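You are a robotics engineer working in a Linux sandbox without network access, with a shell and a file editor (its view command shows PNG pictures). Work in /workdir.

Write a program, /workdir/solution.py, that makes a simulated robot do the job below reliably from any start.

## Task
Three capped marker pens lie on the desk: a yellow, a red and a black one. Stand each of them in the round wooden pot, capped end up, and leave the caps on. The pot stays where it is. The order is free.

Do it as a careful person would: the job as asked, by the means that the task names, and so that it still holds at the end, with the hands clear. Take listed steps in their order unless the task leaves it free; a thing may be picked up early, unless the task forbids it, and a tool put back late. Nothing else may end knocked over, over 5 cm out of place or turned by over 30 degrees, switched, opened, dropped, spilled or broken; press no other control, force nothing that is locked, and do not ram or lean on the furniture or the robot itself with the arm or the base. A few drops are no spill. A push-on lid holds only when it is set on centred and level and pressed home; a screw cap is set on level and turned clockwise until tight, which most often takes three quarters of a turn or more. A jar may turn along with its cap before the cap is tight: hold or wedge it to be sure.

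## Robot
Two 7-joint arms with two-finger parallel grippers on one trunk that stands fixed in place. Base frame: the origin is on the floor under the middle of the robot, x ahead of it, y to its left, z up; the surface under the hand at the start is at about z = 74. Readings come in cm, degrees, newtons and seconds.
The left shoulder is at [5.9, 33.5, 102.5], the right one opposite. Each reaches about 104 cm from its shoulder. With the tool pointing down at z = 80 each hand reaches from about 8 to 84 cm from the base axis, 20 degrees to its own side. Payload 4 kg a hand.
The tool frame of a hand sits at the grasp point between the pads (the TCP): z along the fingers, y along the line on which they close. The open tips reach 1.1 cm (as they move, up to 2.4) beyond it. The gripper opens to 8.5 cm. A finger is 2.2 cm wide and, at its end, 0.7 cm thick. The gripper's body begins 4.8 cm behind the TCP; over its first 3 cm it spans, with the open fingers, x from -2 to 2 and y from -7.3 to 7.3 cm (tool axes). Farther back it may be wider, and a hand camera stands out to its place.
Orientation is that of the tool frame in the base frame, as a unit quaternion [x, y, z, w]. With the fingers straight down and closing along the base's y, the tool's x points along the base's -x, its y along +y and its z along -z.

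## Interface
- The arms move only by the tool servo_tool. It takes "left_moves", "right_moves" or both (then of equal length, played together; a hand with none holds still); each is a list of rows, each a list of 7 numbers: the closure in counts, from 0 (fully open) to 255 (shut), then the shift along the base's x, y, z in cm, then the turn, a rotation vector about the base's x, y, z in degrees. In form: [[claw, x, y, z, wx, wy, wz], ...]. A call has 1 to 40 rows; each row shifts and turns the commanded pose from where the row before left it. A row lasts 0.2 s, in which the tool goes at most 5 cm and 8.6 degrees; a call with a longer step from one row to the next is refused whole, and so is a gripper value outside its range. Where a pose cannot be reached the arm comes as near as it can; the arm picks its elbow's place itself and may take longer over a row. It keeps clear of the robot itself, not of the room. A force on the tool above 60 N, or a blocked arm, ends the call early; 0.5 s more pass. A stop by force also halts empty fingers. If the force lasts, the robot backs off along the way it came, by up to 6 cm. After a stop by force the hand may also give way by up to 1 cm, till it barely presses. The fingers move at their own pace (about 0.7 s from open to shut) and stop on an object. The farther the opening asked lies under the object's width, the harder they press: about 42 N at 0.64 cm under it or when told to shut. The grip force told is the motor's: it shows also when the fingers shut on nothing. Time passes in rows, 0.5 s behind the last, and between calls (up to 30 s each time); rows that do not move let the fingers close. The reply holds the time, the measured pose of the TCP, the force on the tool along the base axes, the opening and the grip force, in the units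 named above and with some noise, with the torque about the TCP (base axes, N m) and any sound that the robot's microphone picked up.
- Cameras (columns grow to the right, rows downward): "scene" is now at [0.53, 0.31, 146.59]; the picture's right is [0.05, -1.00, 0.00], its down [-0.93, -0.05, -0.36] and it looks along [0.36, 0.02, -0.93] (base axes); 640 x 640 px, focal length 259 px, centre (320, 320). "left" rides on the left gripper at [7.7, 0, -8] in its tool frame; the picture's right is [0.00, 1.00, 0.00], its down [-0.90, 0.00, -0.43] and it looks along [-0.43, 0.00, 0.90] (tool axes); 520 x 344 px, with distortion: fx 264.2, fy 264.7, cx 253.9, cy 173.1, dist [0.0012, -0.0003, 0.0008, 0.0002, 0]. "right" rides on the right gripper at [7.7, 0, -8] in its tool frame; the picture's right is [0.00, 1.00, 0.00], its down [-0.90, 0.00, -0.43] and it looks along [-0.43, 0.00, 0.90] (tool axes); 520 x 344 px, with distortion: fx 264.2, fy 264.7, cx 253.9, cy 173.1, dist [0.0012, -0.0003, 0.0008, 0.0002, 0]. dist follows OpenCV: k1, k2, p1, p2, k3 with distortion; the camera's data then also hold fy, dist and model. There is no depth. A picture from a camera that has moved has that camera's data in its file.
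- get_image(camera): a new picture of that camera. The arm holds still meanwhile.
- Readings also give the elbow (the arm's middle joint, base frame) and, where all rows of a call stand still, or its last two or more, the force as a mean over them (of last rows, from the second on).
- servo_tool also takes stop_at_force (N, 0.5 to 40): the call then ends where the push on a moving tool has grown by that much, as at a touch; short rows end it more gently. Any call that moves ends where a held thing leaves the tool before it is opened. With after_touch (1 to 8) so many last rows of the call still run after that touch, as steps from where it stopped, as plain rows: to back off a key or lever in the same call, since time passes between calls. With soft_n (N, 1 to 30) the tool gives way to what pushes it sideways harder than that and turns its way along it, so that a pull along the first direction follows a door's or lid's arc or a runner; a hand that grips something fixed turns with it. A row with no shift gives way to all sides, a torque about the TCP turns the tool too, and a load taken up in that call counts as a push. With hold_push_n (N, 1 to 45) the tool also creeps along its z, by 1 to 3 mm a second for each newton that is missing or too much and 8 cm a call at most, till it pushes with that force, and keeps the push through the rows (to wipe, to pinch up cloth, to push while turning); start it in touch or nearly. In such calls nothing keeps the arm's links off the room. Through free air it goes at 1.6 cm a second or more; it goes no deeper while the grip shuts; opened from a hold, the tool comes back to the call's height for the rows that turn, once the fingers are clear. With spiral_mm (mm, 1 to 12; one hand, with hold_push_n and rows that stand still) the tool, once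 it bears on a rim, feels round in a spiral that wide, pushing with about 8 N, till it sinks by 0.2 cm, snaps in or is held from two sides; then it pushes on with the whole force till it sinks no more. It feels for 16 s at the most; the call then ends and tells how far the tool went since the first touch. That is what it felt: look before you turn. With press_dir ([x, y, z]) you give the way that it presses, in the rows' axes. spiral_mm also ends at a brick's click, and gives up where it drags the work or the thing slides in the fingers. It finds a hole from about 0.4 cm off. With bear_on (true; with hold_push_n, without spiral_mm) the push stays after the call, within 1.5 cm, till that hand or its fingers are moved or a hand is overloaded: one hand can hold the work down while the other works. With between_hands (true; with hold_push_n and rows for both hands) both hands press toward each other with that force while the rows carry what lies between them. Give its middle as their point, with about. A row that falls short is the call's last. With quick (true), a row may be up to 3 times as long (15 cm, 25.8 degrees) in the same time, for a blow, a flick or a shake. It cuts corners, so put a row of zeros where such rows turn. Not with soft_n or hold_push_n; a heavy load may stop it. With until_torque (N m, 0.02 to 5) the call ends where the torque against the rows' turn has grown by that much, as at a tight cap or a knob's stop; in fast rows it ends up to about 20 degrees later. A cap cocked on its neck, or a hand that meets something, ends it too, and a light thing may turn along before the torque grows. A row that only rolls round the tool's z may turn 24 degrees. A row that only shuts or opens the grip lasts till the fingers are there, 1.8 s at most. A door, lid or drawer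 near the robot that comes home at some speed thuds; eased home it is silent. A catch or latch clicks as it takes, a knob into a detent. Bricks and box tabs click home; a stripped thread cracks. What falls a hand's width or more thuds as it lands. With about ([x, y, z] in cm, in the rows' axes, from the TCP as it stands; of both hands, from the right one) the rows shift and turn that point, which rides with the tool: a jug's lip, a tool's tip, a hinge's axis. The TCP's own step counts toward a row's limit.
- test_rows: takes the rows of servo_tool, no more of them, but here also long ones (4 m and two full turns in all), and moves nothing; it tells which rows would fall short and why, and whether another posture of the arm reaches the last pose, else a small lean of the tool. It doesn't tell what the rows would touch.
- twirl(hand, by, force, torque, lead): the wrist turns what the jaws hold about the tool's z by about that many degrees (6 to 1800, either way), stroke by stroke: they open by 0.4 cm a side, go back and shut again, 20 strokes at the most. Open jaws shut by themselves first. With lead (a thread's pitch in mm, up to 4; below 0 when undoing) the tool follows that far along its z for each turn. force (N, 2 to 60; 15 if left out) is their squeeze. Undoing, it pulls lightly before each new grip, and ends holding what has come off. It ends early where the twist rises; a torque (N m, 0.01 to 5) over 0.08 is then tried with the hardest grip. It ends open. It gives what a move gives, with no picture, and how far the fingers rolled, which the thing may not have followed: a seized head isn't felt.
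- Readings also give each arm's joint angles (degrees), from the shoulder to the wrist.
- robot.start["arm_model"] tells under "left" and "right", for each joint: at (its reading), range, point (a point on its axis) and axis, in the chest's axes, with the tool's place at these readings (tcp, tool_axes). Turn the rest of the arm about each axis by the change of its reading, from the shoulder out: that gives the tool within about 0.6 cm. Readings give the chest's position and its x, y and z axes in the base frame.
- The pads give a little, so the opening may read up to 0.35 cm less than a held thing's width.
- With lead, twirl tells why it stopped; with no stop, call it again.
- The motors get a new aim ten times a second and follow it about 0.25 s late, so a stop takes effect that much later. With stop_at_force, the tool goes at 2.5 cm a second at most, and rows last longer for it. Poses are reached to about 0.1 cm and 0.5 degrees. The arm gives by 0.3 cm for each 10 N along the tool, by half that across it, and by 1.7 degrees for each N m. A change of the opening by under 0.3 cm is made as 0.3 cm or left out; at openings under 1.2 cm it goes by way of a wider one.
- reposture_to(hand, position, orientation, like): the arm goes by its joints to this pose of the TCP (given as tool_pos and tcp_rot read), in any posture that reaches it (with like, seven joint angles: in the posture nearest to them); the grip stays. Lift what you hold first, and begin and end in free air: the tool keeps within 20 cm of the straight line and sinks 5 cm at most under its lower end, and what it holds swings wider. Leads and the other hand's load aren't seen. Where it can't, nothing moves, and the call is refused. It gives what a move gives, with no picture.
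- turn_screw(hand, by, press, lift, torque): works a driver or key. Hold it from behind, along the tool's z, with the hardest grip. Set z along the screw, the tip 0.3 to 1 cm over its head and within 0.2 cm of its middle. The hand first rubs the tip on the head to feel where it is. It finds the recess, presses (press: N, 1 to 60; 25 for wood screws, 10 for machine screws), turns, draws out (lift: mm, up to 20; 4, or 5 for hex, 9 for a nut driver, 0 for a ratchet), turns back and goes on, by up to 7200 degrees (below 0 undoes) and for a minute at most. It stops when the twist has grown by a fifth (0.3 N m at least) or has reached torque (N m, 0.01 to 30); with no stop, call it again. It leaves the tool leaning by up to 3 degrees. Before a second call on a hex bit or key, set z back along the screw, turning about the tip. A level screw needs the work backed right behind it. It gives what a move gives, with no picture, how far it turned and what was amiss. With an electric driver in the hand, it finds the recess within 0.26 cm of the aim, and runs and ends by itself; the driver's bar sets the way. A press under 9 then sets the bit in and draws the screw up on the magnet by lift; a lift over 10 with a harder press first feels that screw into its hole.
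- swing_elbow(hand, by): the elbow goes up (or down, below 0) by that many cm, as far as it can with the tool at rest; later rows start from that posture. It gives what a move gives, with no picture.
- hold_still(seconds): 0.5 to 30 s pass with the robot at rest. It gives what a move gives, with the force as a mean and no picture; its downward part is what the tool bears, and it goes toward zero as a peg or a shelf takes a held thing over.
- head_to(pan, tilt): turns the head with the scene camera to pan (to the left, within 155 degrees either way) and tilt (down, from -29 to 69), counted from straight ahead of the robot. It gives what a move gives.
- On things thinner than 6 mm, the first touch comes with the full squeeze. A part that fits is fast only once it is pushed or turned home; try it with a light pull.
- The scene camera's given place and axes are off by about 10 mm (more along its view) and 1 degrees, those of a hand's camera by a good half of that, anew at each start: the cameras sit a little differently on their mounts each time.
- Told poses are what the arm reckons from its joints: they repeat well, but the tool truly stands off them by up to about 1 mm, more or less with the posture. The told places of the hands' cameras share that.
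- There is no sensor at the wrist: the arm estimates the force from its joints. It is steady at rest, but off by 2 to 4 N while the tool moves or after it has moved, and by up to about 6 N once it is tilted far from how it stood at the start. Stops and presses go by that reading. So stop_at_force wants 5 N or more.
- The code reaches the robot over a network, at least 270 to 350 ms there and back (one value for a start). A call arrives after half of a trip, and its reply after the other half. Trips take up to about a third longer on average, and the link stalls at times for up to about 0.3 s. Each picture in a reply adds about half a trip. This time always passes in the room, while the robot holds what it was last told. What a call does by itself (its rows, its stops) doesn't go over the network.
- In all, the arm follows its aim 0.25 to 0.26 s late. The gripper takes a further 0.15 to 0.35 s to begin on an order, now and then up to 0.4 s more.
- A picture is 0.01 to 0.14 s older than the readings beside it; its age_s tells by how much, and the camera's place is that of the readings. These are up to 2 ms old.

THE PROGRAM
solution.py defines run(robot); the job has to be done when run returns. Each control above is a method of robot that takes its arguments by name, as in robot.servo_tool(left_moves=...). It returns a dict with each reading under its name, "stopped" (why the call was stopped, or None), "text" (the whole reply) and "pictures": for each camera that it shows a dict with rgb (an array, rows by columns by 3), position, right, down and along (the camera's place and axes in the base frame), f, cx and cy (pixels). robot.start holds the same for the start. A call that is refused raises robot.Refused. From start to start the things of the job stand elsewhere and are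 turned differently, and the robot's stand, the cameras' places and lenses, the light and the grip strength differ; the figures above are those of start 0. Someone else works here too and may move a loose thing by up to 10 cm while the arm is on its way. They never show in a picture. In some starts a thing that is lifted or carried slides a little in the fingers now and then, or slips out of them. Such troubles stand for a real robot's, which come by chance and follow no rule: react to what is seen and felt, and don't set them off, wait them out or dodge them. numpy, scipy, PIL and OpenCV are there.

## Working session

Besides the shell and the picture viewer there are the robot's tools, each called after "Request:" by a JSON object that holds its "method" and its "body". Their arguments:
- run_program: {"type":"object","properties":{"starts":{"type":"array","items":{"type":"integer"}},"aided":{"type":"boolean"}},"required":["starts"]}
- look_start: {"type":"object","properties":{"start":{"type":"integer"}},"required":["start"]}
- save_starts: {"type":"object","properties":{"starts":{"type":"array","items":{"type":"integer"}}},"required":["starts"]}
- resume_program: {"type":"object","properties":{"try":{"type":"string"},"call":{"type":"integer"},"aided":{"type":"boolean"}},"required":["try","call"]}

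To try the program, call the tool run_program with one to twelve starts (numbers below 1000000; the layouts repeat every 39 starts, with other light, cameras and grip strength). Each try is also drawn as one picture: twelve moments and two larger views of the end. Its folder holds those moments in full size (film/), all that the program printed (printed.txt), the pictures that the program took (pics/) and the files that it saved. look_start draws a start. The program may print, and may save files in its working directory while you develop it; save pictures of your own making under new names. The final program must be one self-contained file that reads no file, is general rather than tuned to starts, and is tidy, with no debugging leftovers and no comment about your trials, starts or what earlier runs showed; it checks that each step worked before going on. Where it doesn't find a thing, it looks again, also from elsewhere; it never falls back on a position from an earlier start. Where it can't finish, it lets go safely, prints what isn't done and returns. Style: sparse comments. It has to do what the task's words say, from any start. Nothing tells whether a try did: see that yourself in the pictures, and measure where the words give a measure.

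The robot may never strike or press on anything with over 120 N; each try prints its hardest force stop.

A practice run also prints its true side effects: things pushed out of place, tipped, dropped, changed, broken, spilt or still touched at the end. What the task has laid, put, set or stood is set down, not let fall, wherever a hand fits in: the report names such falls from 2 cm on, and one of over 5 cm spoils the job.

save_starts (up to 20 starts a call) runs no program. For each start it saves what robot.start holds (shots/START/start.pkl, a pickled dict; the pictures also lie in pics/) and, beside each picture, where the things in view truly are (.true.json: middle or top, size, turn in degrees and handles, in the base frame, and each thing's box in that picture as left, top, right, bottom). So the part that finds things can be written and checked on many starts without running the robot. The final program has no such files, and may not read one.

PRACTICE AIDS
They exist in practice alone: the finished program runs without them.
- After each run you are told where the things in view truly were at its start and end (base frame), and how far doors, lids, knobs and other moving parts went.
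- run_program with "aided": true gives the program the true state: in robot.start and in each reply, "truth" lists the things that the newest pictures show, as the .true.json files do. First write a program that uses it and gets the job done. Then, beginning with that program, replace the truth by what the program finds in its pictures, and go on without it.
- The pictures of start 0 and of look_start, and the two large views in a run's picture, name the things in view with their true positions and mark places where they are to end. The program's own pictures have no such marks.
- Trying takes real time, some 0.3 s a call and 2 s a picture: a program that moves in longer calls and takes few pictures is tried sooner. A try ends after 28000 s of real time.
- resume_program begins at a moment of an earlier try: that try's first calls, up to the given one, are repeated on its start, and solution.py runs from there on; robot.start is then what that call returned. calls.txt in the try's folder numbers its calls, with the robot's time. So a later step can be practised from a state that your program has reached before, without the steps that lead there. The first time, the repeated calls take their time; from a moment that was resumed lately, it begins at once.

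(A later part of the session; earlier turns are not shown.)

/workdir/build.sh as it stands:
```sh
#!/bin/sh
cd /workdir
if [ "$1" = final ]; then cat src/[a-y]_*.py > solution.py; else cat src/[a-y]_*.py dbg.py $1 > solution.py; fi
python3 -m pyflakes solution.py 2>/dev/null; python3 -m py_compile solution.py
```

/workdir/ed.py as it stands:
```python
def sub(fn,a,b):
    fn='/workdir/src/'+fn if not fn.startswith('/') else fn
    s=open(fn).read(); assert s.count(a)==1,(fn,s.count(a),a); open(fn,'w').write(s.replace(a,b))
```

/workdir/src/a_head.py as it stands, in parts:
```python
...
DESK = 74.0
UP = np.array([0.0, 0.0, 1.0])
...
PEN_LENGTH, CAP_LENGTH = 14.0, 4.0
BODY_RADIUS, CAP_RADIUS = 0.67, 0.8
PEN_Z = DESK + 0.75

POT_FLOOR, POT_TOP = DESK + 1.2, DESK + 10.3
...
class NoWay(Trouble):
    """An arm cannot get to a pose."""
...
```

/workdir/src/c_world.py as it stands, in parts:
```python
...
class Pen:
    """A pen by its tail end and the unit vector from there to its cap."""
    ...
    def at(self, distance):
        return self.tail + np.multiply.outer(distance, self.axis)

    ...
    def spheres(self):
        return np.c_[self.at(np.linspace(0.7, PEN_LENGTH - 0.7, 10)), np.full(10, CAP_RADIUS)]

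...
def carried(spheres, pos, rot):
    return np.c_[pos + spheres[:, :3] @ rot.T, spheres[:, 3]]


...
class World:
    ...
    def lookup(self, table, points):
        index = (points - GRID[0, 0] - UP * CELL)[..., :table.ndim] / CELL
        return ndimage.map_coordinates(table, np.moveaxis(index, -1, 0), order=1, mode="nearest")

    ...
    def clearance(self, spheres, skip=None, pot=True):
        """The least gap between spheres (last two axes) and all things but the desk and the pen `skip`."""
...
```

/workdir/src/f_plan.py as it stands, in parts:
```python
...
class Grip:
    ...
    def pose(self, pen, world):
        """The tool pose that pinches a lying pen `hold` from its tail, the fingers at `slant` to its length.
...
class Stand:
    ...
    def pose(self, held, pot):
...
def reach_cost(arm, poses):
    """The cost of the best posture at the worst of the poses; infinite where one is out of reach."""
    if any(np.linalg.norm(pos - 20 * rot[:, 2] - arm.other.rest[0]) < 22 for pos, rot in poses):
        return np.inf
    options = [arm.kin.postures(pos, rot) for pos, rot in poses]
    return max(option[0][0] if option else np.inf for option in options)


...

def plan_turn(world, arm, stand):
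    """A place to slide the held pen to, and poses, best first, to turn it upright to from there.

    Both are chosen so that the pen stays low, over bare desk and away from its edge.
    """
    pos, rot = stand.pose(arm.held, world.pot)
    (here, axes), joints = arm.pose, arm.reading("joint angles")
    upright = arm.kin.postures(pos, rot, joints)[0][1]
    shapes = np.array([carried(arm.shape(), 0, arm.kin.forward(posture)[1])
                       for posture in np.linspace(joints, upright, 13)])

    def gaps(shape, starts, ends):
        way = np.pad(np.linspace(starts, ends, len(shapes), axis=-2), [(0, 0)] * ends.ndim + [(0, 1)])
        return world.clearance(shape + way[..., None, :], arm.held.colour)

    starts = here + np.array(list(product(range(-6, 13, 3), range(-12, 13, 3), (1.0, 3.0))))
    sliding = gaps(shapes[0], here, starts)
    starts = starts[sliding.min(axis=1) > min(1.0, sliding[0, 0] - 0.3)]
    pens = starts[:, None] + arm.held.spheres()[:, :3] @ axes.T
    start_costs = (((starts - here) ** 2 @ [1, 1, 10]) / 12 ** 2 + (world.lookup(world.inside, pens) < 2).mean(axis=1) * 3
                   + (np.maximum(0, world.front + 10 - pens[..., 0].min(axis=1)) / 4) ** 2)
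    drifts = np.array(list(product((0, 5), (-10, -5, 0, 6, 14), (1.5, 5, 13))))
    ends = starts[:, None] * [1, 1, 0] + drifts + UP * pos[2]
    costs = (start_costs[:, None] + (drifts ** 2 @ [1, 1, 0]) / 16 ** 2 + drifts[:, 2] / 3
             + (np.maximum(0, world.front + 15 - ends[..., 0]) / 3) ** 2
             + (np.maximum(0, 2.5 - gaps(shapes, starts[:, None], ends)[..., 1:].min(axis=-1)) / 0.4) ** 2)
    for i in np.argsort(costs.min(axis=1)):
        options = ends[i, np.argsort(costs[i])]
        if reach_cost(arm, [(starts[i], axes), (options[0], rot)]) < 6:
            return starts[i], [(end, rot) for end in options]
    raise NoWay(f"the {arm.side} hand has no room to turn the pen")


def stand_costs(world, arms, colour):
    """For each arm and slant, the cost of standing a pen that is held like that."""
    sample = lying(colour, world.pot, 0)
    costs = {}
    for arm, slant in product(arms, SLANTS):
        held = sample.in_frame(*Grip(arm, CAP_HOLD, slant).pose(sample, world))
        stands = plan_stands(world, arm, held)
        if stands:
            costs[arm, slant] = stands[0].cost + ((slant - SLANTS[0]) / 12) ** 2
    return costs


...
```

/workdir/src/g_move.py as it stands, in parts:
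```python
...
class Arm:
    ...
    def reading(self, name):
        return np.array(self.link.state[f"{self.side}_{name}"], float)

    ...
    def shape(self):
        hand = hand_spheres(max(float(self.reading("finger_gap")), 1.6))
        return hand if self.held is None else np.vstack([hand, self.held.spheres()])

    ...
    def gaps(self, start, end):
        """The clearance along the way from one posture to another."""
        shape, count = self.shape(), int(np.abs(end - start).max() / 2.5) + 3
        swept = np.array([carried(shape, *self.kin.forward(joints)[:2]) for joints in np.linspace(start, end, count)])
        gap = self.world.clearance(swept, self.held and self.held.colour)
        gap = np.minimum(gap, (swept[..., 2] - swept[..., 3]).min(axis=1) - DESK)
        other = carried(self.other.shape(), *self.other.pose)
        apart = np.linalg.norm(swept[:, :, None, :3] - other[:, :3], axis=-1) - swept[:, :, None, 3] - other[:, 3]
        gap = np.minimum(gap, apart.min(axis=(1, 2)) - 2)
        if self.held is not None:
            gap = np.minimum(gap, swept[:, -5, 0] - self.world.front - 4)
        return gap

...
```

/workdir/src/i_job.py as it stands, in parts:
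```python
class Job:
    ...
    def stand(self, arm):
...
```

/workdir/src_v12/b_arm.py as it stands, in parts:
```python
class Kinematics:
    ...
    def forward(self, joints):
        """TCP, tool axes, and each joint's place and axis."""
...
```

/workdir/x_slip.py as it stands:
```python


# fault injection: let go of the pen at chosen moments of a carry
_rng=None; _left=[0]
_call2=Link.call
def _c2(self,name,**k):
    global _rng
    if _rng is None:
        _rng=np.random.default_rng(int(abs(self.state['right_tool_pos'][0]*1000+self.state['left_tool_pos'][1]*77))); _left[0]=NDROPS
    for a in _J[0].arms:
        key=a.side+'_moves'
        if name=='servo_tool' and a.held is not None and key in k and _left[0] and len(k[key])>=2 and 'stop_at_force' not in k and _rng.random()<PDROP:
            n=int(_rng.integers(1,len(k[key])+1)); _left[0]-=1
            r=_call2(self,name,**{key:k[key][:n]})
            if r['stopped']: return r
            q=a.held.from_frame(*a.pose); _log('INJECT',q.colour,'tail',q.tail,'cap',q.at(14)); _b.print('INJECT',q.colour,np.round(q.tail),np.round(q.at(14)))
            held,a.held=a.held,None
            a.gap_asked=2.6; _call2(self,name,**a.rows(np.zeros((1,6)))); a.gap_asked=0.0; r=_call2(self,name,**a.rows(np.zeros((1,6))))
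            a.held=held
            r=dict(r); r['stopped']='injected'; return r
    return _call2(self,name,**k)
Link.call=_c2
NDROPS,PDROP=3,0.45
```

```bash
cd /workdir; python3 - <<'EOF'
from ed import sub
s=open('src/f_plan.py').read()
a=s.index('def plan_turn'); b=s.index('def stand_costs')
s=s[:a]+'''def plan_turn(world, arm, stand):
    """A place to slide the held pen to, and poses, best first, to turn it upright to from there.

    Both are chosen so that the pen stays low, over bare desk and away from its edge.
    """
    pos, rot = stand.pose(arm.held, world.pot)
    (here, axes), joints = arm.pose, arm.reading("joint angles")
    postures = np.linspace(joints, arm.kin.postures(pos, rot, joints)[0][1], 13)
    shapes = np.array([carried(arm.shape(), 0, arm.kin.forward(posture)[1]) for posture in postures])

    def swept(spheres, starts, ends):
        way = np.linspace(starts, ends, len(shapes), axis=-2)
        return spheres + (way @ np.eye(3, 4))[..., None, :]

    starts = here + np.array(list(product(range(-6, 13, 3), range(-12, 13, 3), (1.0, 3.0))))
    gaps = world.clearance(swept(shapes[0], here, starts), arm.held.colour)
    starts = starts[gaps.min(axis=1) > min(1.0, gaps[0, 0] - 0.3), None]
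    drifts = np.array(list(product((0, 5), (-10, -5, 0, 6, 14), (1.5, 5, 13))))
    ends = starts * [1, 1, 0] + drifts + UP * pos[2]
    turning = swept(shapes, starts, ends)
    gaps = world.clearance(turning[:, :, 1:], arm.held.colour).min(axis=-1)
    pens = turning[..., -PEN_SPHERES:, :3]
    edge = pens[..., 0].min(axis=-1) - world.front
    costs = ((starts - here) ** 2 @ [1, 1, 10] / 12 ** 2 + drifts ** 2 @ [1, 1, 0] / 16 ** 2 + drifts[:, 2] / 3
             + (np.maximum(0, np.linspace(11, 15, len(shapes)) - edge) ** 2).mean(axis=-1) / 3 ** 2
             + 3 * (world.lookup(world.inside, pens[:, :, 0]) < 2).mean(axis=-1) + (np.maximum(0, 2.3 - gaps) / 0.4) ** 2)
    for i in np.argsort(costs.min(axis=1)):
        options = [(end, rot) for end in ends[i, np.argsort(costs[i])]]
        if reach_cost(arm, [(starts[i, 0], axes), options[0]]) < 6:
            return starts[i, 0], options
    raise NoWay(f"the {arm.side} hand has no room to turn the pen")


'''+s[b:]
open('src/f_plan.py','w').write(s)
sub('c_world.py','''        return np.c_[self.at(np.linspace(0.7, PEN_LENGTH - 0.7, 10)), np.full(10, CAP_RADIUS)]''','''        return np.c_[self.at(np.linspace(0.7, PEN_LENGTH - 0.7, PEN_SPHERES)), np.full(PEN_SPHERES, CAP_RADIUS)]''')
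sub('a_head.py','PEN_Z = DESK + 0.75\n','PEN_Z, PEN_SPHERES = DESK + 0.75, 10\n')
sub('g_move.py','swept[:, -5, 0]','swept[:, -PEN_SPHERES // 2, 0]')
EOF
python3 t12.py 014_start198 014_start168 014_start161 014_start156 014_start158 012_start199 012_start202 012_start196 012_start201 012_start205
```

```text
014_start198 [ 23.8 -21.2  74. ]
 yel [ 0.  -3.   2.5] 75  n2 tail z  4.7 edge 11.4 foot 16.9,  1.7 midtail x 12.1 0.5
 red [0.  6.  2.5] 75  n3 tail z  4.7 edge  9.0 foot 10.0, -8.3 midtail x -1.8 0.3
 bla [ 6.  12.   2.5] 90  n2 tail z  4.8 edge  7.8 foot 15.2,-11.2 midtail x 11.6 0.6
014_start168 [19.15  9.9  74.  ]
 yel [ 0.  -6.   4.5] 75  n3 tail z  6.6 edge  3.7 foot  7.8, 16.1 midtail x -0.5 0.3
 red [3.  3.  2.5] 90  n3 tail z  4.9 edge 11.8 foot 16.3,-11.1 midtail x  6.9 0.5
 bla [3.  0.  2.5] 75  n3 tail z  4.9 edge 10.3 foot 13.8,-10.9 midtail x -1.4 0.5
014_start161 [18.05 -0.15 74.  ]
 yel [3.  0.  2.5] 75  n3 tail z  4.4 edge  9.9 foot 13.0, 19.6 midtail x -0.5 0.3
 red [-3.   0.   2.5] 90  n2 tail z  6.3 edge  7.8 foot 16.1,-13.2 midtail x 12.2 0.2
 bla [6.  9.  2.5] 90  n4 tail z  4.8 edge  8.6 foot 12.4,-25.2 midtail x  9.2 0.5
014_start156 [12.55 -1.   74.  ]
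 yel [-3.   0.   2.5] 90  n3 tail z  4.4 edge 10.4 foot 13.8, 20.0 midtail x  0.0 0.2
 red [3.  0.  2.5] 105  n2 tail z  4.9 edge 12.5 foot 15.8,-12.8 midtail x 11.5 0.2
 bla [0.  0.  2.5] 105  n3 tail z  5.0 edge  7.5 foot 19.1,-24.3 midtail x  3.7 0.1
014_start158 [ 23.9 -18.9  74. ]
 yel [0.  0.  2.5] 75  n2 tail z  4.7 edge 11.9 foot 17.4,  4.8 midtail x 12.1 0.5
 red [-3.   6.   2.5] 75  n2 tail z  5.5 edge  9.0 foot 17.3, -5.3 midtail x 12.3 0.2
 bla [ 3.  12.   2.5] 75  n3 tail z  5.0 edge  5.6 foot 10.4, -3.2 midtail x  4.2 0.5
012_start199 [23.1 -7.7 74. ]
 yel [3.  0.  2.5] 75  n2 tail z  5.0 edge 11.9 foot 14.5, 14.7 midtail x 12.0 0.5
 red [-3.  12.   4.5] 90  n2 tail z  6.5 edge  6.8 foot 15.6,  3.9 midtail x 12.0 0.2
 bla [0.  0.  2.5] 90  n3 tail z  6.3 edge  6.6 foot  8.4,  2.9 midtail x  4.4 0.3
012_start202 [16.3 -0.5 74. ]
 yel [-3.  -3.   2.5] 75  n3 tail z  3.9 edge  6.8 foot 15.1, 19.1 midtail x  5.3 0.2
 red [3.  0.  2.5] 90  n3 tail z  4.5 edge 13.2 foot 21.8,-13.0 midtail x  1.7 0.2
 bla [6.  6.  2.5] 90  n3 tail z  4.8 edge  8.6 foot 12.1,-18.3 midtail x  3.9 0.5
012_start196 [10.8 -1.4 74. ]
 yel [-3.   3.   2.5] 90  n3 tail z  4.4 edge  8.6 foot 16.9, 23.1 midtail x  0.0 0.2
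 red [3.  0.  2.5] 105  n2 tail z  4.9 edge 12.9 foot 15.9,-12.9 midtail x 10.8 0.2
 bla [12.   6.   4.5] 105  n2 tail z  6.2 edge 14.4 foot 17.2,-18.8 midtail x  9.3 0.4
012_start201 [11.35 -1.2  74.  ]
 yel [-3.   0.   2.5] 90  n2 tail z  4.5 edge  8.5 foot 11.9, 20.1 midtail x 10.5 0.2
 red [3.  0.  2.5] 105  n2 tail z  4.4 edge 11.7 foot 15.9,-12.7 midtail x 11.4 0.2
 bla [12.   6.   4.5] 105  n2 tail z  6.0 edge 14.5 foot 17.3,-12.7 midtail x  9.3 0.5
012_start205 [16.3 -6.7 74. ]
 yel [0.  0.  4.5] 90  n2 tail z  7.0 edge  9.0 foot 14.5, 14.7 midtail x 11.4 0.3
 red [6.  0.  4.5] 90  n2 tail z  6.4 edge 17.5 foot 24.6,-24.3 midtail x 11.6 0.2
 bla [6.  6.  2.5] 90  n3 tail z  4.1 edge  8.0 foot 11.9,-28.3 midtail x  3.7 0.6
```

```bash
cd /workdir; sed -i 's/NDROPS,PDROP=3,0.45/NDROPS,PDROP=3,0.4/' x_slip.py; ./build.sh x_slip.py; cat > lg.sh <<'EOF'
#!/bin/sh
grep -v -e 'carry gap' -e pot_unmoved -e 'lower ->' -e cap_step -e spot_potted -e fit_pot -e 'force on the tool changed' -e recover runs/$1/log.txt | sed 's/ up=-\?0//g; s/ 74.75//g; s/Pen(//g; s/  */ /g' | cut -c1-170
EOF
chmod +x lg.sh
```

```text
(no output)
```

Request:
{"method": "run_program", "body": {"starts": [202,199,205,201,158,168], "aided": true}}

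```text
start 202: the program ran to its end; ended at 467 s after 218 calls; force stops 0; side effects: none; picture: runs/015_start202/film.png
truly, at the start (base frame, cm): marker pen middle [40.0, 15.9, 74.7], turned 0.0 degrees; pen pot top [45.1, -0.7, 75.2], turned 1.0 degrees; marker pen middle [40.8, -15.5, 74.7], turned -1.0 degrees; marker pen middle [30.9, -20.6, 74.7], turned 0.0 degrees; tablet power button middle [64.2, 23.7, 94.1], slid to -0.0 (shut 0.0, open 0.1); computer mouse middle [47.4, -34.1, 76.5], turned -150.0 degrees; marker cap middle [40.7, -21.4, 74.8], turned -1.0 degrees; mouse mat middle [43.4, -32.6, 74.1], turned -4.0 degrees; tablet computer middle [60.7, 12.7, 84.1], turned -89.0 degrees; marker cap middle [40.0, 10.0, 74.8], turned 0.0 degrees; marker cap middle [30.9, -26.5, 74.8], turned 0.0 degrees; burl pen pot middle [45.1, -0.7, 79.1], turned 1.0 degrees; near screen middle [76.7, -23.5, 113.6], turned -103.0 degrees; toy elephant middle [75.4, -18.4, 84.7], turned -70.0 degrees; audio interface monitor knob middle [71.1, -21.0, 78.2], turned to 135.0 degrees (shut 0.0, open 270.0); audio interface phantom switch middle [70.6, -13.5, 78.0], turned to -0.0 degrees (shut 0.0, open 50.0)
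truly, at the end (base frame, cm): marker pen middle [47.5, -2.0, 81.2], turned -162.0 degrees; pen pot top [45.1, -0.7, 75.2], turned 1.0 degrees; marker pen middle [43.1, -2.5, 81.3], turned -3.0 degrees; marker pen middle [45.1, 2.0, 81.3], turned -175.0 degrees; headphones middle [44.1, 51.5, 78.6], turned -160.0 degrees; tablet power button middle [64.2, 23.7, 94.1], slid to -0.0 (shut 0.0, open 0.1); computer mouse middle [47.4, -34.1, 76.5], turned -150.0 degrees; mouse mat middle [43.4, -32.6, 74.1], turned -4.0 degrees; little desk lamp middle [64.8, 61.0, 101.7], turned 0.0 degrees; mug middle [62.8, 43.2, 80.8], turned -55.0 degrees; far screen middle [76.2, 31.7, 113.6], turned -74.0 degrees; near screen middle [76.7, -23.5, 113.6], turned -103.0 degrees; marker cap middle [42.1, -3.7, 87.0], turned -3.0 degrees; marker cap middle [45.1, 3.6, 86.9], turned -175.0 degrees; three-way outlet splitter middle [65.2, -51.9, 75.4], turned 8.0 degrees
truly, parts that move: tablet power button slides from 0 (shut) to 1 (open) mm: -0 at the start, -0 to -0 on the way, -0 at the end; audio interface monitor knob turns from 0 (shut) to 270 (open) degrees: 135 at the start, 135 to 135 on the way, 135 at the end; audio interface phantom switch turns from 0 (shut) to 50 (open) degrees: -0 at the start, -0 to -0 on the way, -0 at the end; audio interface gain knob turns from 0 (shut) to 270 (open) degrees: 0 at the start, 0 to 0 on the way, 0 at the end
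INJECT red [42. -9. 77.] [ 42. -23.  77.]
the red pen slipped out of the fingers; looking again
INJECT red [ 48. -10.  78.] [ 44. -23.  78.]
the red pen slipped out of the fingers; looking again
the red pen slipped out of the fingers; looking again
all three pens stand in the pot

start 199: the program ran to its end; ended at 534 s after 229 calls; force stops 0; side effects: none; picture: runs/015_start199/film.png
truly, at the start (base frame, cm): marker pen middle [40.0, 20.9, 74.7], turned 0.0 degrees; marker pen middle [40.8, -10.5, 74.7], turned -1.0 degrees; marker pen middle [30.9, -15.6, 74.7], turned 0.0 degrees; computer mouse middle [47.4, -29.1, 76.5], turned -150.0 degrees; mouse mat middle [43.4, -27.6, 74.1], turned -4.0 degrees; tablet power button middle [64.2, 28.7, 94.1], slid to -0.0 (shut 0.0, open 0.1); marker cap middle [40.7, -16.4, 74.8], turned -1.0 degrees; tablet computer middle [60.7, 17.7, 84.1], turned -89.0 degrees; burl pen pot middle [51.3, -7.7, 79.1], turned 90.0 degrees; marker cap middle [30.9, -21.5, 74.8], turned 0.0 degrees; marker cap middle [40.0, 15.0, 74.8], turned 0.0 degrees; near screen middle [76.7, -18.5, 113.6], turned -103.0 degrees; audio interface monitor knob middle [71.1, -16.0, 78.2], turned to 135.0 degrees (shut 0.0, open 270.0); toy elephant middle [75.4, -13.4, 84.7], turned -70.0 degrees; three-way outlet splitter middle [65.2, -46.9, 75.4], turned 8.0 degrees; far screen middle [76.2, 36.7, 113.6], turned -74.0 degrees
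truly, at the end (base frame, cm): marker pen middle [49.3, -9.6, 81.3], turned 21.0 degrees; marker pen middle [51.2, -5.0, 81.3], turned 138.0 degrees; marker pen middle [53.3, -9.5, 81.2], turned -174.0 degrees; tablet power button middle [64.2, 28.7, 94.1], slid to -0.0 (shut 0.0, open 0.1); headphones middle [44.1, 56.5, 78.6], turned -160.0 degrees; computer mouse middle [47.4, -29.1, 76.5], turned -150.0 degrees; mouse mat middle [43.4, -27.6, 74.1], turned -4.0 degrees; mug middle [62.8, 48.2, 80.8], turned -55.0 degrees; far screen middle [76.2, 36.7, 113.6], turned -74.0 degrees; marker cap middle [48.4, -10.8, 87.0], turned 21.0 degrees; little desk lamp middle [64.8, 66.0, 101.7], turned 0.0 degrees; marker cap middle [54.2, -10.9, 86.9], turned -174.0 degrees; tablet computer middle [60.7, 17.7, 84.1], turned -89.0 degrees; three-way outlet splitter middle [65.2, -46.9, 75.4], turned 8.0 degrees
truly, parts that move: tablet power button slides from 0 (shut) to 1 (open) mm: -0 at the start, -0 to -0 on the way, -0 at the end; audio interface monitor knob turns from 0 (shut) to 270 (open) degrees: 135 at the start, 135 to 135 on the way, 135 at the end; audio interface gain knob turns from 0 (shut) to 270 (open) degrees: 0 at the start, 0 to 0 on the way, 0 at the end; audio interface phantom switch turns from 0 (shut) to 50 (open) degrees: -0 at the start, -0 to -0 on the way, -0 at the end
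INJECT yellow [46. 27. 78.] [42. 13. 78.]
the yellow pen slipped out of the fingers; looking again
INJECT red [43.  5. 77.] [37. -8. 78.]
the red pen slipped out of the fingers; looking again
INJECT yellow [52. 21. 77.] [40. 16. 84.]
the yellow pen slipped out of the fingers; looking again
all three pens stand in the pot

start 205: the program ran to its end; ended at 1075 s after 479 calls; force stops 3, the hardest at 60 N; side effects: none; picture: runs/015_start205/film.png
truly, at the start (base frame, cm): marker pen middle [40.0, 10.9, 74.7], turned 0.0 degrees; pen pot top [45.1, -6.6, 75.2], turned 179.0 degrees; marker pen middle [40.8, -20.5, 74.7], turned -1.0 degrees; marker pen middle [30.9, -25.6, 74.7], turned 0.0 degrees; burl pen pot middle [45.1, -6.6, 79.1], turned 179.0 degrees; tablet computer middle [60.7, 7.7, 84.1], turned -89.0 degrees; marker cap middle [40.0, 5.0, 74.8], turned 0.0 degrees; computer mouse middle [47.4, -39.1, 76.5], turned -150.0 degrees; toy elephant middle [75.4, -23.4, 84.7], turned -70.0 degrees; audio interface monitor knob middle [71.1, -26.0, 78.2], turned to 135.0 degrees (shut 0.0, open 270.0); near screen middle [76.7, -28.5, 113.6], turned -103.0 degrees; mouse mat middle [43.4, -37.6, 74.1], turned -4.0 degrees; audio interface phantom switch middle [70.6, -18.5, 78.0], turned to -0.0 degrees (shut 0.0, open 50.0); marker cap middle [40.7, -26.4, 74.8], turned -1.0 degrees; three-way outlet splitter middle [65.2, -56.9, 75.4], turned 8.0 degrees; interface lead middle [65.8, -15.3, 74.5]
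truly, at the end (base frame, cm): marker pen middle [45.8, -3.9, 81.3], turned 164.0 degrees; pen pot top [45.1, -6.6, 75.2], turned 179.0 degrees; marker pen middle [43.3, -8.7, 81.3], turned -120.0 degrees; marker pen middle [47.5, -7.9, 81.3], turned 87.0 degrees; headphones middle [44.1, 46.5, 78.6], turned -160.0 degrees; little desk lamp middle [64.8, 56.0, 101.7], turned 0.0 degrees; computer mouse middle [47.3, -39.2, 76.5], turned -149.0 degrees; mouse mat middle [43.3, -37.8, 74.1], turned -3.0 degrees; mug middle [62.8, 38.2, 80.8], turned -55.0 degrees; marker cap middle [42.3, -9.9, 87.0], turned -120.0 degrees; marker cap middle [48.7, -8.9, 87.0], turned 87.0 degrees; near screen middle [76.7, -28.5, 113.6], turned -103.0 degrees; far screen middle [76.2, 26.7, 113.6], turned -74.0 degrees
truly, parts that move: audio interface monitor knob turns from 0 (shut) to 270 (open) degrees: 135 at the start, 135 to 135 on the way, 135 at the end; audio interface phantom switch turns from 0 (shut) to 50 (open) degrees: -0 at the start, -0 to -0 on the way, -0 at the end; audio interface gain knob turns from 0 (shut) to 270 (open) degrees: 0 at the start, 0 to 0 on the way, 0 at the end
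INJECT red [ 47. -14.  77.] [ 47. -28.  77.]
the red pen slipped out of the fingers; looking again
INJECT black [ 33. -17.  77.] [ 34. -31.  77.]
the black pen slipped out of the fingers; looking again
INJECT black [ 57. -20.  79.] [ 45. -26.  84.]
the black pen slipped out of the fingers; looking again
the black pen is not where it was; looking again
the right arm fell short: stopped (right hand): the force on the tool passed its limit at 60 N (the readings are from after the stop); the commanded pose is now the measured one; looking again
the black pen feels thinner than its cap; looking again
the right arm fell short: out of reach; looking again
the right arm fell short: out of reach; looking again
the right arm fell short: stopped (right hand): the force on the tool passed its limit at 60 N (the readings are from after the stop); the commanded pose is now the measured one; looking again
the right arm fell short: stopped (right hand): the force on the tool passed its limit at 60 N (the readings are from after the stop); the commanded pose is now the measured one; looking again
all three pens stand in the pot

start 201: the program ran to its end; ended at 449 s after 201 calls; force stops 0; side effects: none; picture: runs/015_start201/film.png
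truly, at the start (base frame, cm): marker pen middle [40.0, 15.9, 74.7], turned 0.0 degrees; pen pot top [39.9, -1.3, 75.2], turned -177.0 degrees; marker pen middle [40.8, -15.5, 74.7], turned -1.0 degrees; marker pen middle [30.9, -20.6, 74.7], turned 0.0 degrees; computer mouse middle [47.4, -34.1, 76.5], turned -150.0 degrees; marker cap middle [40.7, -21.4, 74.8], turned -1.0 degrees; mouse mat middle [43.4, -32.6, 74.1], turned -4.0 degrees; tablet computer middle [60.7, 12.7, 84.1], turned -89.0 degrees; toy elephant middle [75.4, -18.4, 84.7], turned -70.0 degrees; burl pen pot middle [39.9, -1.3, 79.1], turned -177.0 degrees; audio interface monitor knob middle [71.1, -21.0, 78.2], turned to 135.0 degrees (shut 0.0, open 270.0); near screen middle [76.7, -23.5, 113.6], turned -103.0 degrees; marker cap middle [30.9, -26.5, 74.8], turned 0.0 degrees; marker cap middle [40.0, 10.0, 74.8], turned 0.0 degrees; audio interface phantom switch middle [70.6, -13.5, 78.0], turned to -0.0 degrees (shut 0.0, open 50.0); interface lead middle [65.8, -10.3, 74.5]
truly, at the end (base frame, cm): marker pen middle [38.2, 0.8, 81.3], turned 174.0 degrees; pen pot top [39.9, -1.3, 75.2], turned -177.0 degrees; marker pen middle [41.0, 0.7, 81.1], turned -164.0 degrees; marker pen middle [38.5, -3.7, 81.3], turned -57.0 degrees; headphones middle [44.1, 51.5, 78.6], turned -160.0 degrees; computer mouse middle [47.4, -34.1, 76.5], turned -150.0 degrees; mouse mat middle [43.4, -32.6, 74.1], turned -4.0 degrees; little desk lamp middle [64.8, 61.0, 101.7], turned 0.0 degrees; mug middle [62.8, 43.2, 80.8], turned -55.0 degrees; far screen middle [76.2, 31.7, 113.6], turned -74.0 degrees; marker cap middle [38.1, -5.2, 87.0], turned -57.0 degrees; near screen middle [76.7, -23.5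, 113.6], turned -103.0 degrees; three-way outlet splitter middle [65.2, -51.9, 75.4], turned 8.0 degrees
truly, parts that move: audio interface monitor knob turns from 0 (shut) to 270 (open) degrees: 135 at the start, 135 to 135 on the way, 135 at the end; audio interface phantom switch turns from 0 (shut) to 50 (open) degrees: -0 at the start, -0 to -0 on the way, -0 at the end; audio interface gain knob turns from 0 (shut) to 270 (open) degrees: 0 at the start, 0 to 0 on the way, 0 at the end
INJECT red [40. -2. 87.] [ 40.   0. 101.]
the red pen slipped out of the fingers; looking again
INJECT black [ 52. -11.  79.] [ 43. -21.  83.]
the black pen slipped out of the fingers; looking again
INJECT black [ 52. -12.  77.] [ 40. -16.  82.]
the black pen slipped out of the fingers; looking again
all three pens stand in the pot

start 158: the program ran to its end; ended at 651 s after 269 calls; force stops 0; side effects: none; picture: runs/015_start158/film.png
truly, at the start (base frame, cm): marker pen middle [45.0, 10.9, 74.7], turned 0.0 degrees; marker pen middle [45.8, -20.5, 74.7], turned -1.0 degrees; marker pen middle [35.9, -25.6, 74.7], turned 0.0 degrees; computer mouse middle [52.4, -39.1, 76.5], turned -150.0 degrees; marker cap middle [45.0, 5.0, 74.8], turned 0.0 degrees; mouse mat middle [48.4, -37.6, 74.1], turned -4.0 degrees; tablet computer middle [65.7, 7.7, 84.1], turned -89.0 degrees; marker cap middle [45.7, -26.4, 74.8], turned -1.0 degrees; burl pen pot middle [56.0, -18.6, 79.1], turned 174.0 degrees; marker cap middle [35.9, -31.5, 74.8], turned 0.0 degrees; audio interface monitor knob middle [76.1, -26.0, 78.2], turned to 135.0 degrees (shut 0.0, open 270.0); toy elephant middle [80.4, -23.4, 84.7], turned -70.0 degrees; near screen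 middle [81.7, -28.5, 113.6], turned -103.0 degrees; three-way outlet splitter middle [70.2, -56.9, 75.4], turned 8.0 degrees; interface lead middle [70.8, -15.3, 74.5]; audio interface gain knob middle [76.1, -14.0, 78.2], turned to 0.0 degrees (shut 0.0, open 270.0)
truly, at the end (base frame, cm): marker pen middle [56.8, -16.0, 81.3], turned 166.0 degrees; marker pen middle [54.2, -19.9, 81.0], turned 155.0 degrees; marker pen middle [56.9, -20.6, 81.0], turned 153.0 degrees; headphones middle [49.1, 46.5, 78.6], turned -160.0 degrees; marker cap middle [53.7, -22.3, 86.4], turned 155.0 degrees; computer mouse middle [52.4, -39.1, 76.5], turned -150.0 degrees; mouse mat middle [48.4, -37.6, 74.1], turned -4.0 degrees; marker cap middle [59.0, -21.9, 86.4], turned 153.0 degrees; little desk lamp middle [69.8, 56.0, 101.7], turned 0.0 degrees; marker cap middle [57.5, -14.5, 87.0], turned 166.0 degrees; mug middle [67.8, 38.2, 80.8], turned -55.0 degrees; burl pen pot middle [56.0, -18.6, 79.1], turned 174.0 degrees
truly, parts that move: audio interface monitor knob turns from 0 (shut) to 270 (open) degrees: 135 at the start, 135 to 135 on the way, 135 at the end; audio interface gain knob turns from 0 (shut) to 270 (open) degrees: 0 at the start, 0 to 0 on the way, 0 at the end; audio interface phantom switch turns from 0 (shut) to 50 (open) degrees: -0 at the start, -0 to -0 on the way, -0 at the end
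INJECT black [47. -6. 77.] [47. -4. 91.]
the black pen slipped out of the fingers; looking again
INJECT red [44. -9. 78.] [ 44. -23.  78.]
the red pen slipped out of the fingers; looking again
INJECT red [ 49. -10.  81.] [49. -9. 95.]
the red pen slipped out of the fingers; looking again
a pen is not in sight; looking again
all three pens stand in the pot

start 168: the program ran to its end; ended at 758 s after 320 calls; force stops 0; side effects: none; picture: runs/015_start168/film.png
truly, at the start (base frame, cm): marker pen middle [35.0, 20.9, 74.7], turned 0.0 degrees; pen pot top [43.0, 10.0, 75.2], turned 0.0 degrees; marker pen middle [35.8, -10.5, 74.7], turned -1.0 degrees; marker pen middle [25.9, -15.6, 74.7], turned 0.0 degrees; tablet power button middle [59.2, 28.7, 94.1], slid to -0.0 (shut 0.0, open 0.1); near screen middle [71.7, -18.5, 113.6], turned -103.0 degrees; tablet computer middle [55.7, 17.7, 84.1], turned -89.0 degrees; toy elephant middle [70.4, -13.4, 84.7], turned -70.0 degrees; computer mouse middle [42.4, -29.1, 76.5], turned -150.0 degrees; far screen middle [71.2, 36.7, 113.6], turned -74.0 degrees; audio interface monitor knob middle [66.1, -16.0, 78.2], turned to 135.0 degrees (shut 0.0, open 270.0); mouse mat middle [38.4, -27.6, 74.1], turned -4.0 degrees; marker cap middle [35.7, -16.4, 74.8], turned -1.0 degrees; audio interface phantom switch middle [65.6, -8.5, 78.0], turned to -0.0 degrees (shut 0.0, open 50.0); burl pen pot middle [43.0, 10.0, 79.1], turned 0.0 degrees; interface lead middle [60.8, -5.3, 74.5]
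truly, at the end (base frame, cm): marker pen middle [40.6, 11.0, 81.2], turned -176.0 degrees; pen pot top [43.0, 10.0, 75.2], turned 0.0 degrees; marker pen middle [43.6, 12.7, 81.3], turned -79.0 degrees; tablet power button middle [59.2, 28.7, 94.1], slid to -0.0 (shut 0.0, open 0.1); headphones middle [39.1, 56.5, 78.6], turned -160.0 degrees; far screen middle [71.2, 36.7, 113.6], turned -74.0 degrees; mug middle [57.8, 48.2, 80.8], turned -55.0 degrees; marker cap middle [43.9, 14.2, 87.0], turned -79.0 degrees; computer mouse middle [42.4, -29.1, 76.5], turned -150.0 degrees; marker cap middle [39.0, 11.8, 86.9], turned -176.0 degrees; mouse mat middle [38.4, -27.6, 74.1], turned -4.0 degrees; tablet computer middle [55.7, 17.7, 84.1], turned -89.0 degrees; three-way outlet splitter middle [60.2, -46.9, 75.4], turned 8.0 degrees; near screen middle [71.7, -18.5, 113.6], turned -103.0 degrees; marker cap middle [40.6, 6.6, 87.0], turned 144.0 degrees; burl pen pot middle [43.0, 10.0, 79.1], turned 0.0 degrees
truly, parts that move: tablet power button slides from 0 (shut) to 1 (open) mm: -0 at the start, -0 to -0 on the way, -0 at the end; audio interface monitor knob turns from 0 (shut) to 270 (open) degrees: 135 at the start, 135 to 135 on the way, 135 at the end; audio interface phantom switch turns from 0 (shut) to 50 (open) degrees: -0 at the start, -0 to -0 on the way, -0 at the end; audio interface gain knob turns from 0 (shut) to 270 (open) degrees: 0 at the start, 0 to 0 on the way, 0 at the end
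INJECT red [36. -1. 77.] [ 36. -15.  77.]
the red pen slipped out of the fingers; looking again
INJECT red [ 41. -14.  77.] [ 41. -11.  91.]
the red pen slipped out of the fingers; looking again
the red pen slipped out of the fingers; looking again
INJECT red [ 43. -14.  76.] [42. -0. 76.]
the red pen slipped out of the fingers; looking again
the black pen slipped out of the fingers; looking again
all three pens stand in the pot
```

```bash
cd /workdir; ./lg.sh 015_start205 | awk '$1>330' | head -70; grep -n -B3 -A1 'passed its limit' runs/015_start205/log.txt | grep -v PRINT | cut -c1-200 | head -30
```

```text
 336.0 measure_pen V40 black mid=[ 48.5 -27. ] b=24 cap=True) 16 -> black mid=[ 47.01 -26.99 ] b=19 cap=False) 
 342.9 plan_shift -> [5.22, Grip(right 9 90 True c=1.8), black mid=[ 57.01 -24.99 ] b=-86 cap=True)] 
 342.9 plan_shift -> [1.96, Grip(right 7 90 True c=0.0), red mid=[ 59.67 -25.08 ] b=-111 cap=True)] 
 342.9 pick Grip(right 7 90 True c=0.0) red mid=[ 45.67 -21.08 ] b=-96 cap=True)
 359.6 measure_pen V44 red mid=[ 45.67 -21.08 ] b=-96 cap=True) -> red mid=[ 45.77 -20.02 ] b=-96 cap=True) 
 367.7 lay Grip(right 7 90 True c=0.0) red mid=[ 59.67 -25.08 ] b=-111 cap=True)
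 391.2 measure_pen V46 black mid=[ 53.5 -31. ] b=12 cap=True) 16 -> black mid=[ 53.53 -31.12 ] b=11 cap=False) 
 396.3 measure_pen V47 red mid=[ 60. -26.25 ] b=76 cap=True) 16 -> red mid=[ 59.15 -26.47 ] b=-112 cap=True) 
 396.3 plan_shift -> [6.06, Grip(right 7 90 True c=1.1), black mid=[ 41.53 -19.12 ] b=-49 cap=True)] 
 396.3 plan_shift -> [6.78, Grip(right 7 55 False c=3.3), red mid=[ 61.15 -40.47 ] b=-112 cap=True)] cpu 3.2
 396.3 pick Grip(right 7 90 True c=1.1) black mid=[ 53.53 -31.12 ] b=11 cap=False)
 409.8 measure_pen V49 black mid=[ 53.53 -31.12 ] b=11 cap=False) -> black mid=[ 53.18 -37.52 ] b=86 cap=False) 
 409.8 PRINT the black pen is not where it was; looking again
 426.9 measure_pen V51 black mid=[ 52. -31.25 ] b=12 cap=True) 16 -> black mid=[ 53.57 -31.13 ] b=10 cap=False) 
 432.7 measure_pen V52 red mid=[ 60. -26.25 ] b=76 cap=True) 16 -> red mid=[ 59.14 -26.43 ] b=-112 cap=True) 
 439.0 plan_shift -> [5.93, Grip(right 7 72 True c=0.9), black mid=[ 43.57 -21.13 ] b=-50 cap=True)] 
 439.0 plan_shift -> [2.19, Grip(right 4.5 72 False c=1.0), red mid=[ 59.14 -18.43 ] b=-112 cap=True)] 
 439.0 pick Grip(right 4.5 72 False c=1.0) red mid=[ 59.14 -26.43 ] b=-112 cap=True)
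 446.4 ! reposture_to stopped (right hand): the force on the tool passed its limit at 60 N (the r [] [array([ 59.78, -24.52, 88.58])] [array([-1.4, 0.3, -0.1])]
 446.4 PRINT the right arm fell short: stopped (right hand): the force on the tool passed its limit at 60 N (the readings are from after the stop); the commanded pose is 
 458.3 measure_pen V57 black mid=[ 52.25 -31.25 ] b=12 cap=True) 16 -> black mid=[ 53.51 -31.13 ] b=10 cap=False) 
 464.2 measure_pen V58 red mid=[ 60. -26.25 ] b=76 cap=True) 16 -> red mid=[ 59.15 -26.46 ] b=-112 cap=True) 
 470.4 plan_shift -> [5.83, Grip(right 7 72 True c=0.8), black mid=[ 43.51 -21.13 ] b=-50 cap=True)] 
 470.4 plan_shift -> [2.82, Grip(right 7 90 True c=1.0), red mid=[ 59.15 -18.46 ] b=-127 cap=True)] 
 470.4 pick Grip(right 7 90 True c=1.0) red mid=[ 59.15 -26.46 ] b=-112 cap=True)
 485.9 measure_pen V62 red mid=[ 59.15 -26.46 ] b=-112 cap=True) -> red mid=[ 59.34 -26.07 ] b=-112 cap=True) 
 494.2 lay Grip(right 7 90 True c=1.0) red mid=[ 59.15 -18.46 ] b=-127 cap=True)
 515.7 measure_pen V64 black mid=[ 53.75 -31. ] b=12 cap=True) 16 -> black mid=[ 53.6 -31.07 ] b=10 cap=False) 
 526.4 measure_pen V65 red mid=[ 59.25 -18.25 ] b=52 cap=True) 16 -> red mid=[ 58.94 -18.58 ] b=52 cap=False) 
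 526.4 plan_shift -> [5.15, Grip(right 9 90 True c=0.4), black mid=[ 43.6 -21.07 ] b=-50 cap=True)] 
 526.4 plan_shift -> [5.31, Grip(right 4.5 90 True c=0.7), red mid=[ 56.94 -18.58 ] b=-83 cap=True)] 
 526.4 pick Grip(right 9 90 True c=0.4) black mid=[ 53.6 -31.07 ] b=10 cap=False)
 534.8 measure_pen V67 black mid=[ 53.6 -31.07 ] b=10 cap=False) -> black mid=[ 53.63 -31.03 ] b=11 cap=False) 
 543.0 lay Grip(right 9 90 True c=0.4) black mid=[ 43.6 -21.07 ] b=-50 cap=True)
 564.4 measure_pen V69 black mid=[ 43.5 -21. ] b=132 cap=True) 16 -> black mid=[ 43.62 -20.9 ] b=130 cap=False) 
 576.9 measure_pen V70 red mid=[ 59.25 -18.25 ] b=52 cap=True) 16 -> red mid=[ 58.93 -18.59 ] b=-128 cap=True) 
 576.9 pick Grip(right 11.8 55 False c=0.1) red mid=[ 58.93 -18.59 ] b=-128 cap=True)
 585.9 measure_pen V72 red mid=[ 58.93 -18.59 ] b=-128 cap=True) -> red mid=[ 59.03 -18.54 ] b=-128 cap=True) 
 604.1 held 74 73 like 0.79 0.73 same
 609.3 put_in right Stand(90 210 c=0.1)
 644.0 measure_pen V77 black mid=[ 43.5 -20.75 ] b=128 cap=True) 16 -> black mid=[ 43.57 -20.9 ] b=-50 cap=True) 
 651.0 pick Grip(right 11.8 62 False c=0.7) black mid=[ 43.57 -20.9 ] b=-50 cap=True)
 659.6 measure_pen V81 black mid=[ 43.57 -20.9 ] b=-50 cap=True) -> black mid=[ 43.61 -20.87 ] b=-50 cap=True) 
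 667.6 PRINT the black pen feels thinner than its cap; looking again
 668.6 put_back right
 675.6 lay Grip(right 11.8 62 False c=0.7) black mid=[ 53.61 -20.87 ] b=-80 cap=True)
 694.5 measure_pen V83 black mid=[ 53.5 -20.75 ] b=100 cap=True) 16 -> black mid=[ 53.67 -20.78 ] b=101 cap=False) 
 700.8 plan_shift -> [2.50, Grip(right 7 90 False c=0.0), black mid=[ 57.67 -30.78 ] b=116 cap=True)] 
 700.8 pick Grip(right 7 90 False c=0.0) black mid=[ 53.67 -20.78 ] b=101 cap=False)
 714.2 measure_pen V87 black mid=[ 53.67 -20.78 ] b=101 cap=False) -> black mid=[ 53.7 -20.73 ] b=100 cap=True) 
 722.2 lay Grip(right 7 90 False c=0.0) black mid=[ 57.67 -30.78 ] b=116 cap=True)
 743.1 measure_pen V89 black mid=[ 57.75 -31. ] b=116 cap=True) 16 -> black mid=[ 57.82 -30.85 ] b=116 cap=False) 
 743.1 plan_shift -> [1.63, Grip(right 7 90 False c=0.0), black mid=[ 57.82 -30.85 ] b=116 cap=True)] 
 743.1 pick Grip(right 7 90 False c=0.0) black mid=[ 57.82 -30.85 ] b=116 cap=False)
 750.0 measure_pen V91 black mid=[ 57.82 -30.85 ] b=116 cap=False) -> black mid=[ 57.8 -30.71 ] b=116 cap=False) 
 758.0 lay Grip(right 7 90 False c=0.0) black mid=[ 57.82 -30.85 ] b=116 cap=True)
 777.4 measure_pen V93 black mid=[ 58. -31. ] b=116 cap=True) 16 -> black mid=[ 57.98 -30.95 ] b=117 cap=False) 
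 777.4 plan_shift -> [1.61, Grip(right 7 90 False c=0.0), black mid=[ 57.98 -30.95 ] b=117 cap=True)] 
 777.4 pick Grip(right 7 90 False c=0.0) black mid=[ 57.98 -30.95 ] b=117 cap=False)
 784.3 measure_pen V95 black mid=[ 57.98 -30.95 ] b=117 cap=False) -> black mid=[ 58.01 -30.83 ] b=116 cap=False) 
 792.5 lay Grip(right 7 90 False c=0.0) black mid=[ 57.98 -30.95 ] b=117 cap=True)
 812.3 measure_pen V97 black mid=[ 58. -31. ] b=116 cap=True) 16 -> black mid=[ 58.17 -31.09 ] b=118 cap=False) 
 812.3 plan_shift -> [1.59, Grip(right 7 90 False c=0.0), black mid=[ 58.17 -31.09 ] b=118 cap=True)] 
 812.3 pick Grip(right 7 90 False c=0.0) black mid=[ 58.17 -31.09 ] b=118 cap=False)
 819.3 measure_pen V99 black mid=[ 58.17 -31.09 ] b=118 cap=False) -> black mid=[ 58.1 -31.05 ] b=117 cap=False) 
 821.4 PRINT the right arm fell short: out of reach; looking again
 823.6 PRINT the right arm fell short: out of reach; looking again
 837.8 measure_pen V101 black mid=[ 58. -31. ] b=116 cap=True) 16 -> black mid=[ 58.15 -31.09 ] b=118 cap=False) 
 852.1 plan_shift -> [1.86, Grip(right 7 72 False c=0.3), black mid=[ 60.15 -31.09 ] b=118 cap=True)] 
 852.1 pick Grip(right 7 72 False c=0.3) black mid=[ 58.15 -31.09 ] b=118 cap=False)
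144- 439.0    plan_shift -> [2.19, Grip(right 4.5 72 False c=1.0), Pen(red mid=[ 59.14 -18.43  74.75] b=-112 up=0 cap=True)] 
145- 439.0 pick  Grip(right 4.5 72 False c=1.0) Pen(red mid=[ 59.14 -26.43  74.75] b=-112 up=-0 cap=True)
146- 444.3    pot_unmoved -> True 
147: 446.4    ! reposture_to stopped (right hand): the force on the tool passed its limit at 60 N (the r [] [array([ 59.78, -24.52,  88.58])] [array([-1.4,  0.3, -0.1])]
149- 446.4 recover 
--
319- 893.6    plan_shift -> [1.83, Grip(right 7 72 False c=0.3), Pen(black mid=[ 60.39 -31.19  74.75] b=117 up=0 cap=True)] 
320- 893.6 pick  Grip(right 7 72 False c=0.3) Pen(black mid=[ 60.39 -31.19  74.75] b=117 up=0 cap=False)
321- 897.2    pot_unmoved -> True 
322: 899.1    ! reposture_to stopped (right hand): the force on the tool passed its limit at 60 N (the r [] [array([ 60.18, -30.58,  89.54])] [array([-3. , -0.2,  1.8])]
324- 899.1 recover 
--
331- 928.7    plan_shift -> [2.01, Grip(right 9 90 True c=0.4), Pen(black mid=[ 60.39 -31.2   74.75] b=117 up=0 cap=True)] 
332- 928.7 pick  Grip(right 9 90 True c=0.4) Pen(black mid=[ 60.39 -31.2   74.75] b=117 up=0 cap=False)
333- 932.9    pot_unmoved -> True 
334: 935.1    ! reposture_to stopped (right hand): the force on the tool passed its limit at 60 N (the r [] [array([ 59.41, -29.31,  88.8 ])] [array([-3.2, -0.4,  2. ])]
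336- 935.1 recover 
```

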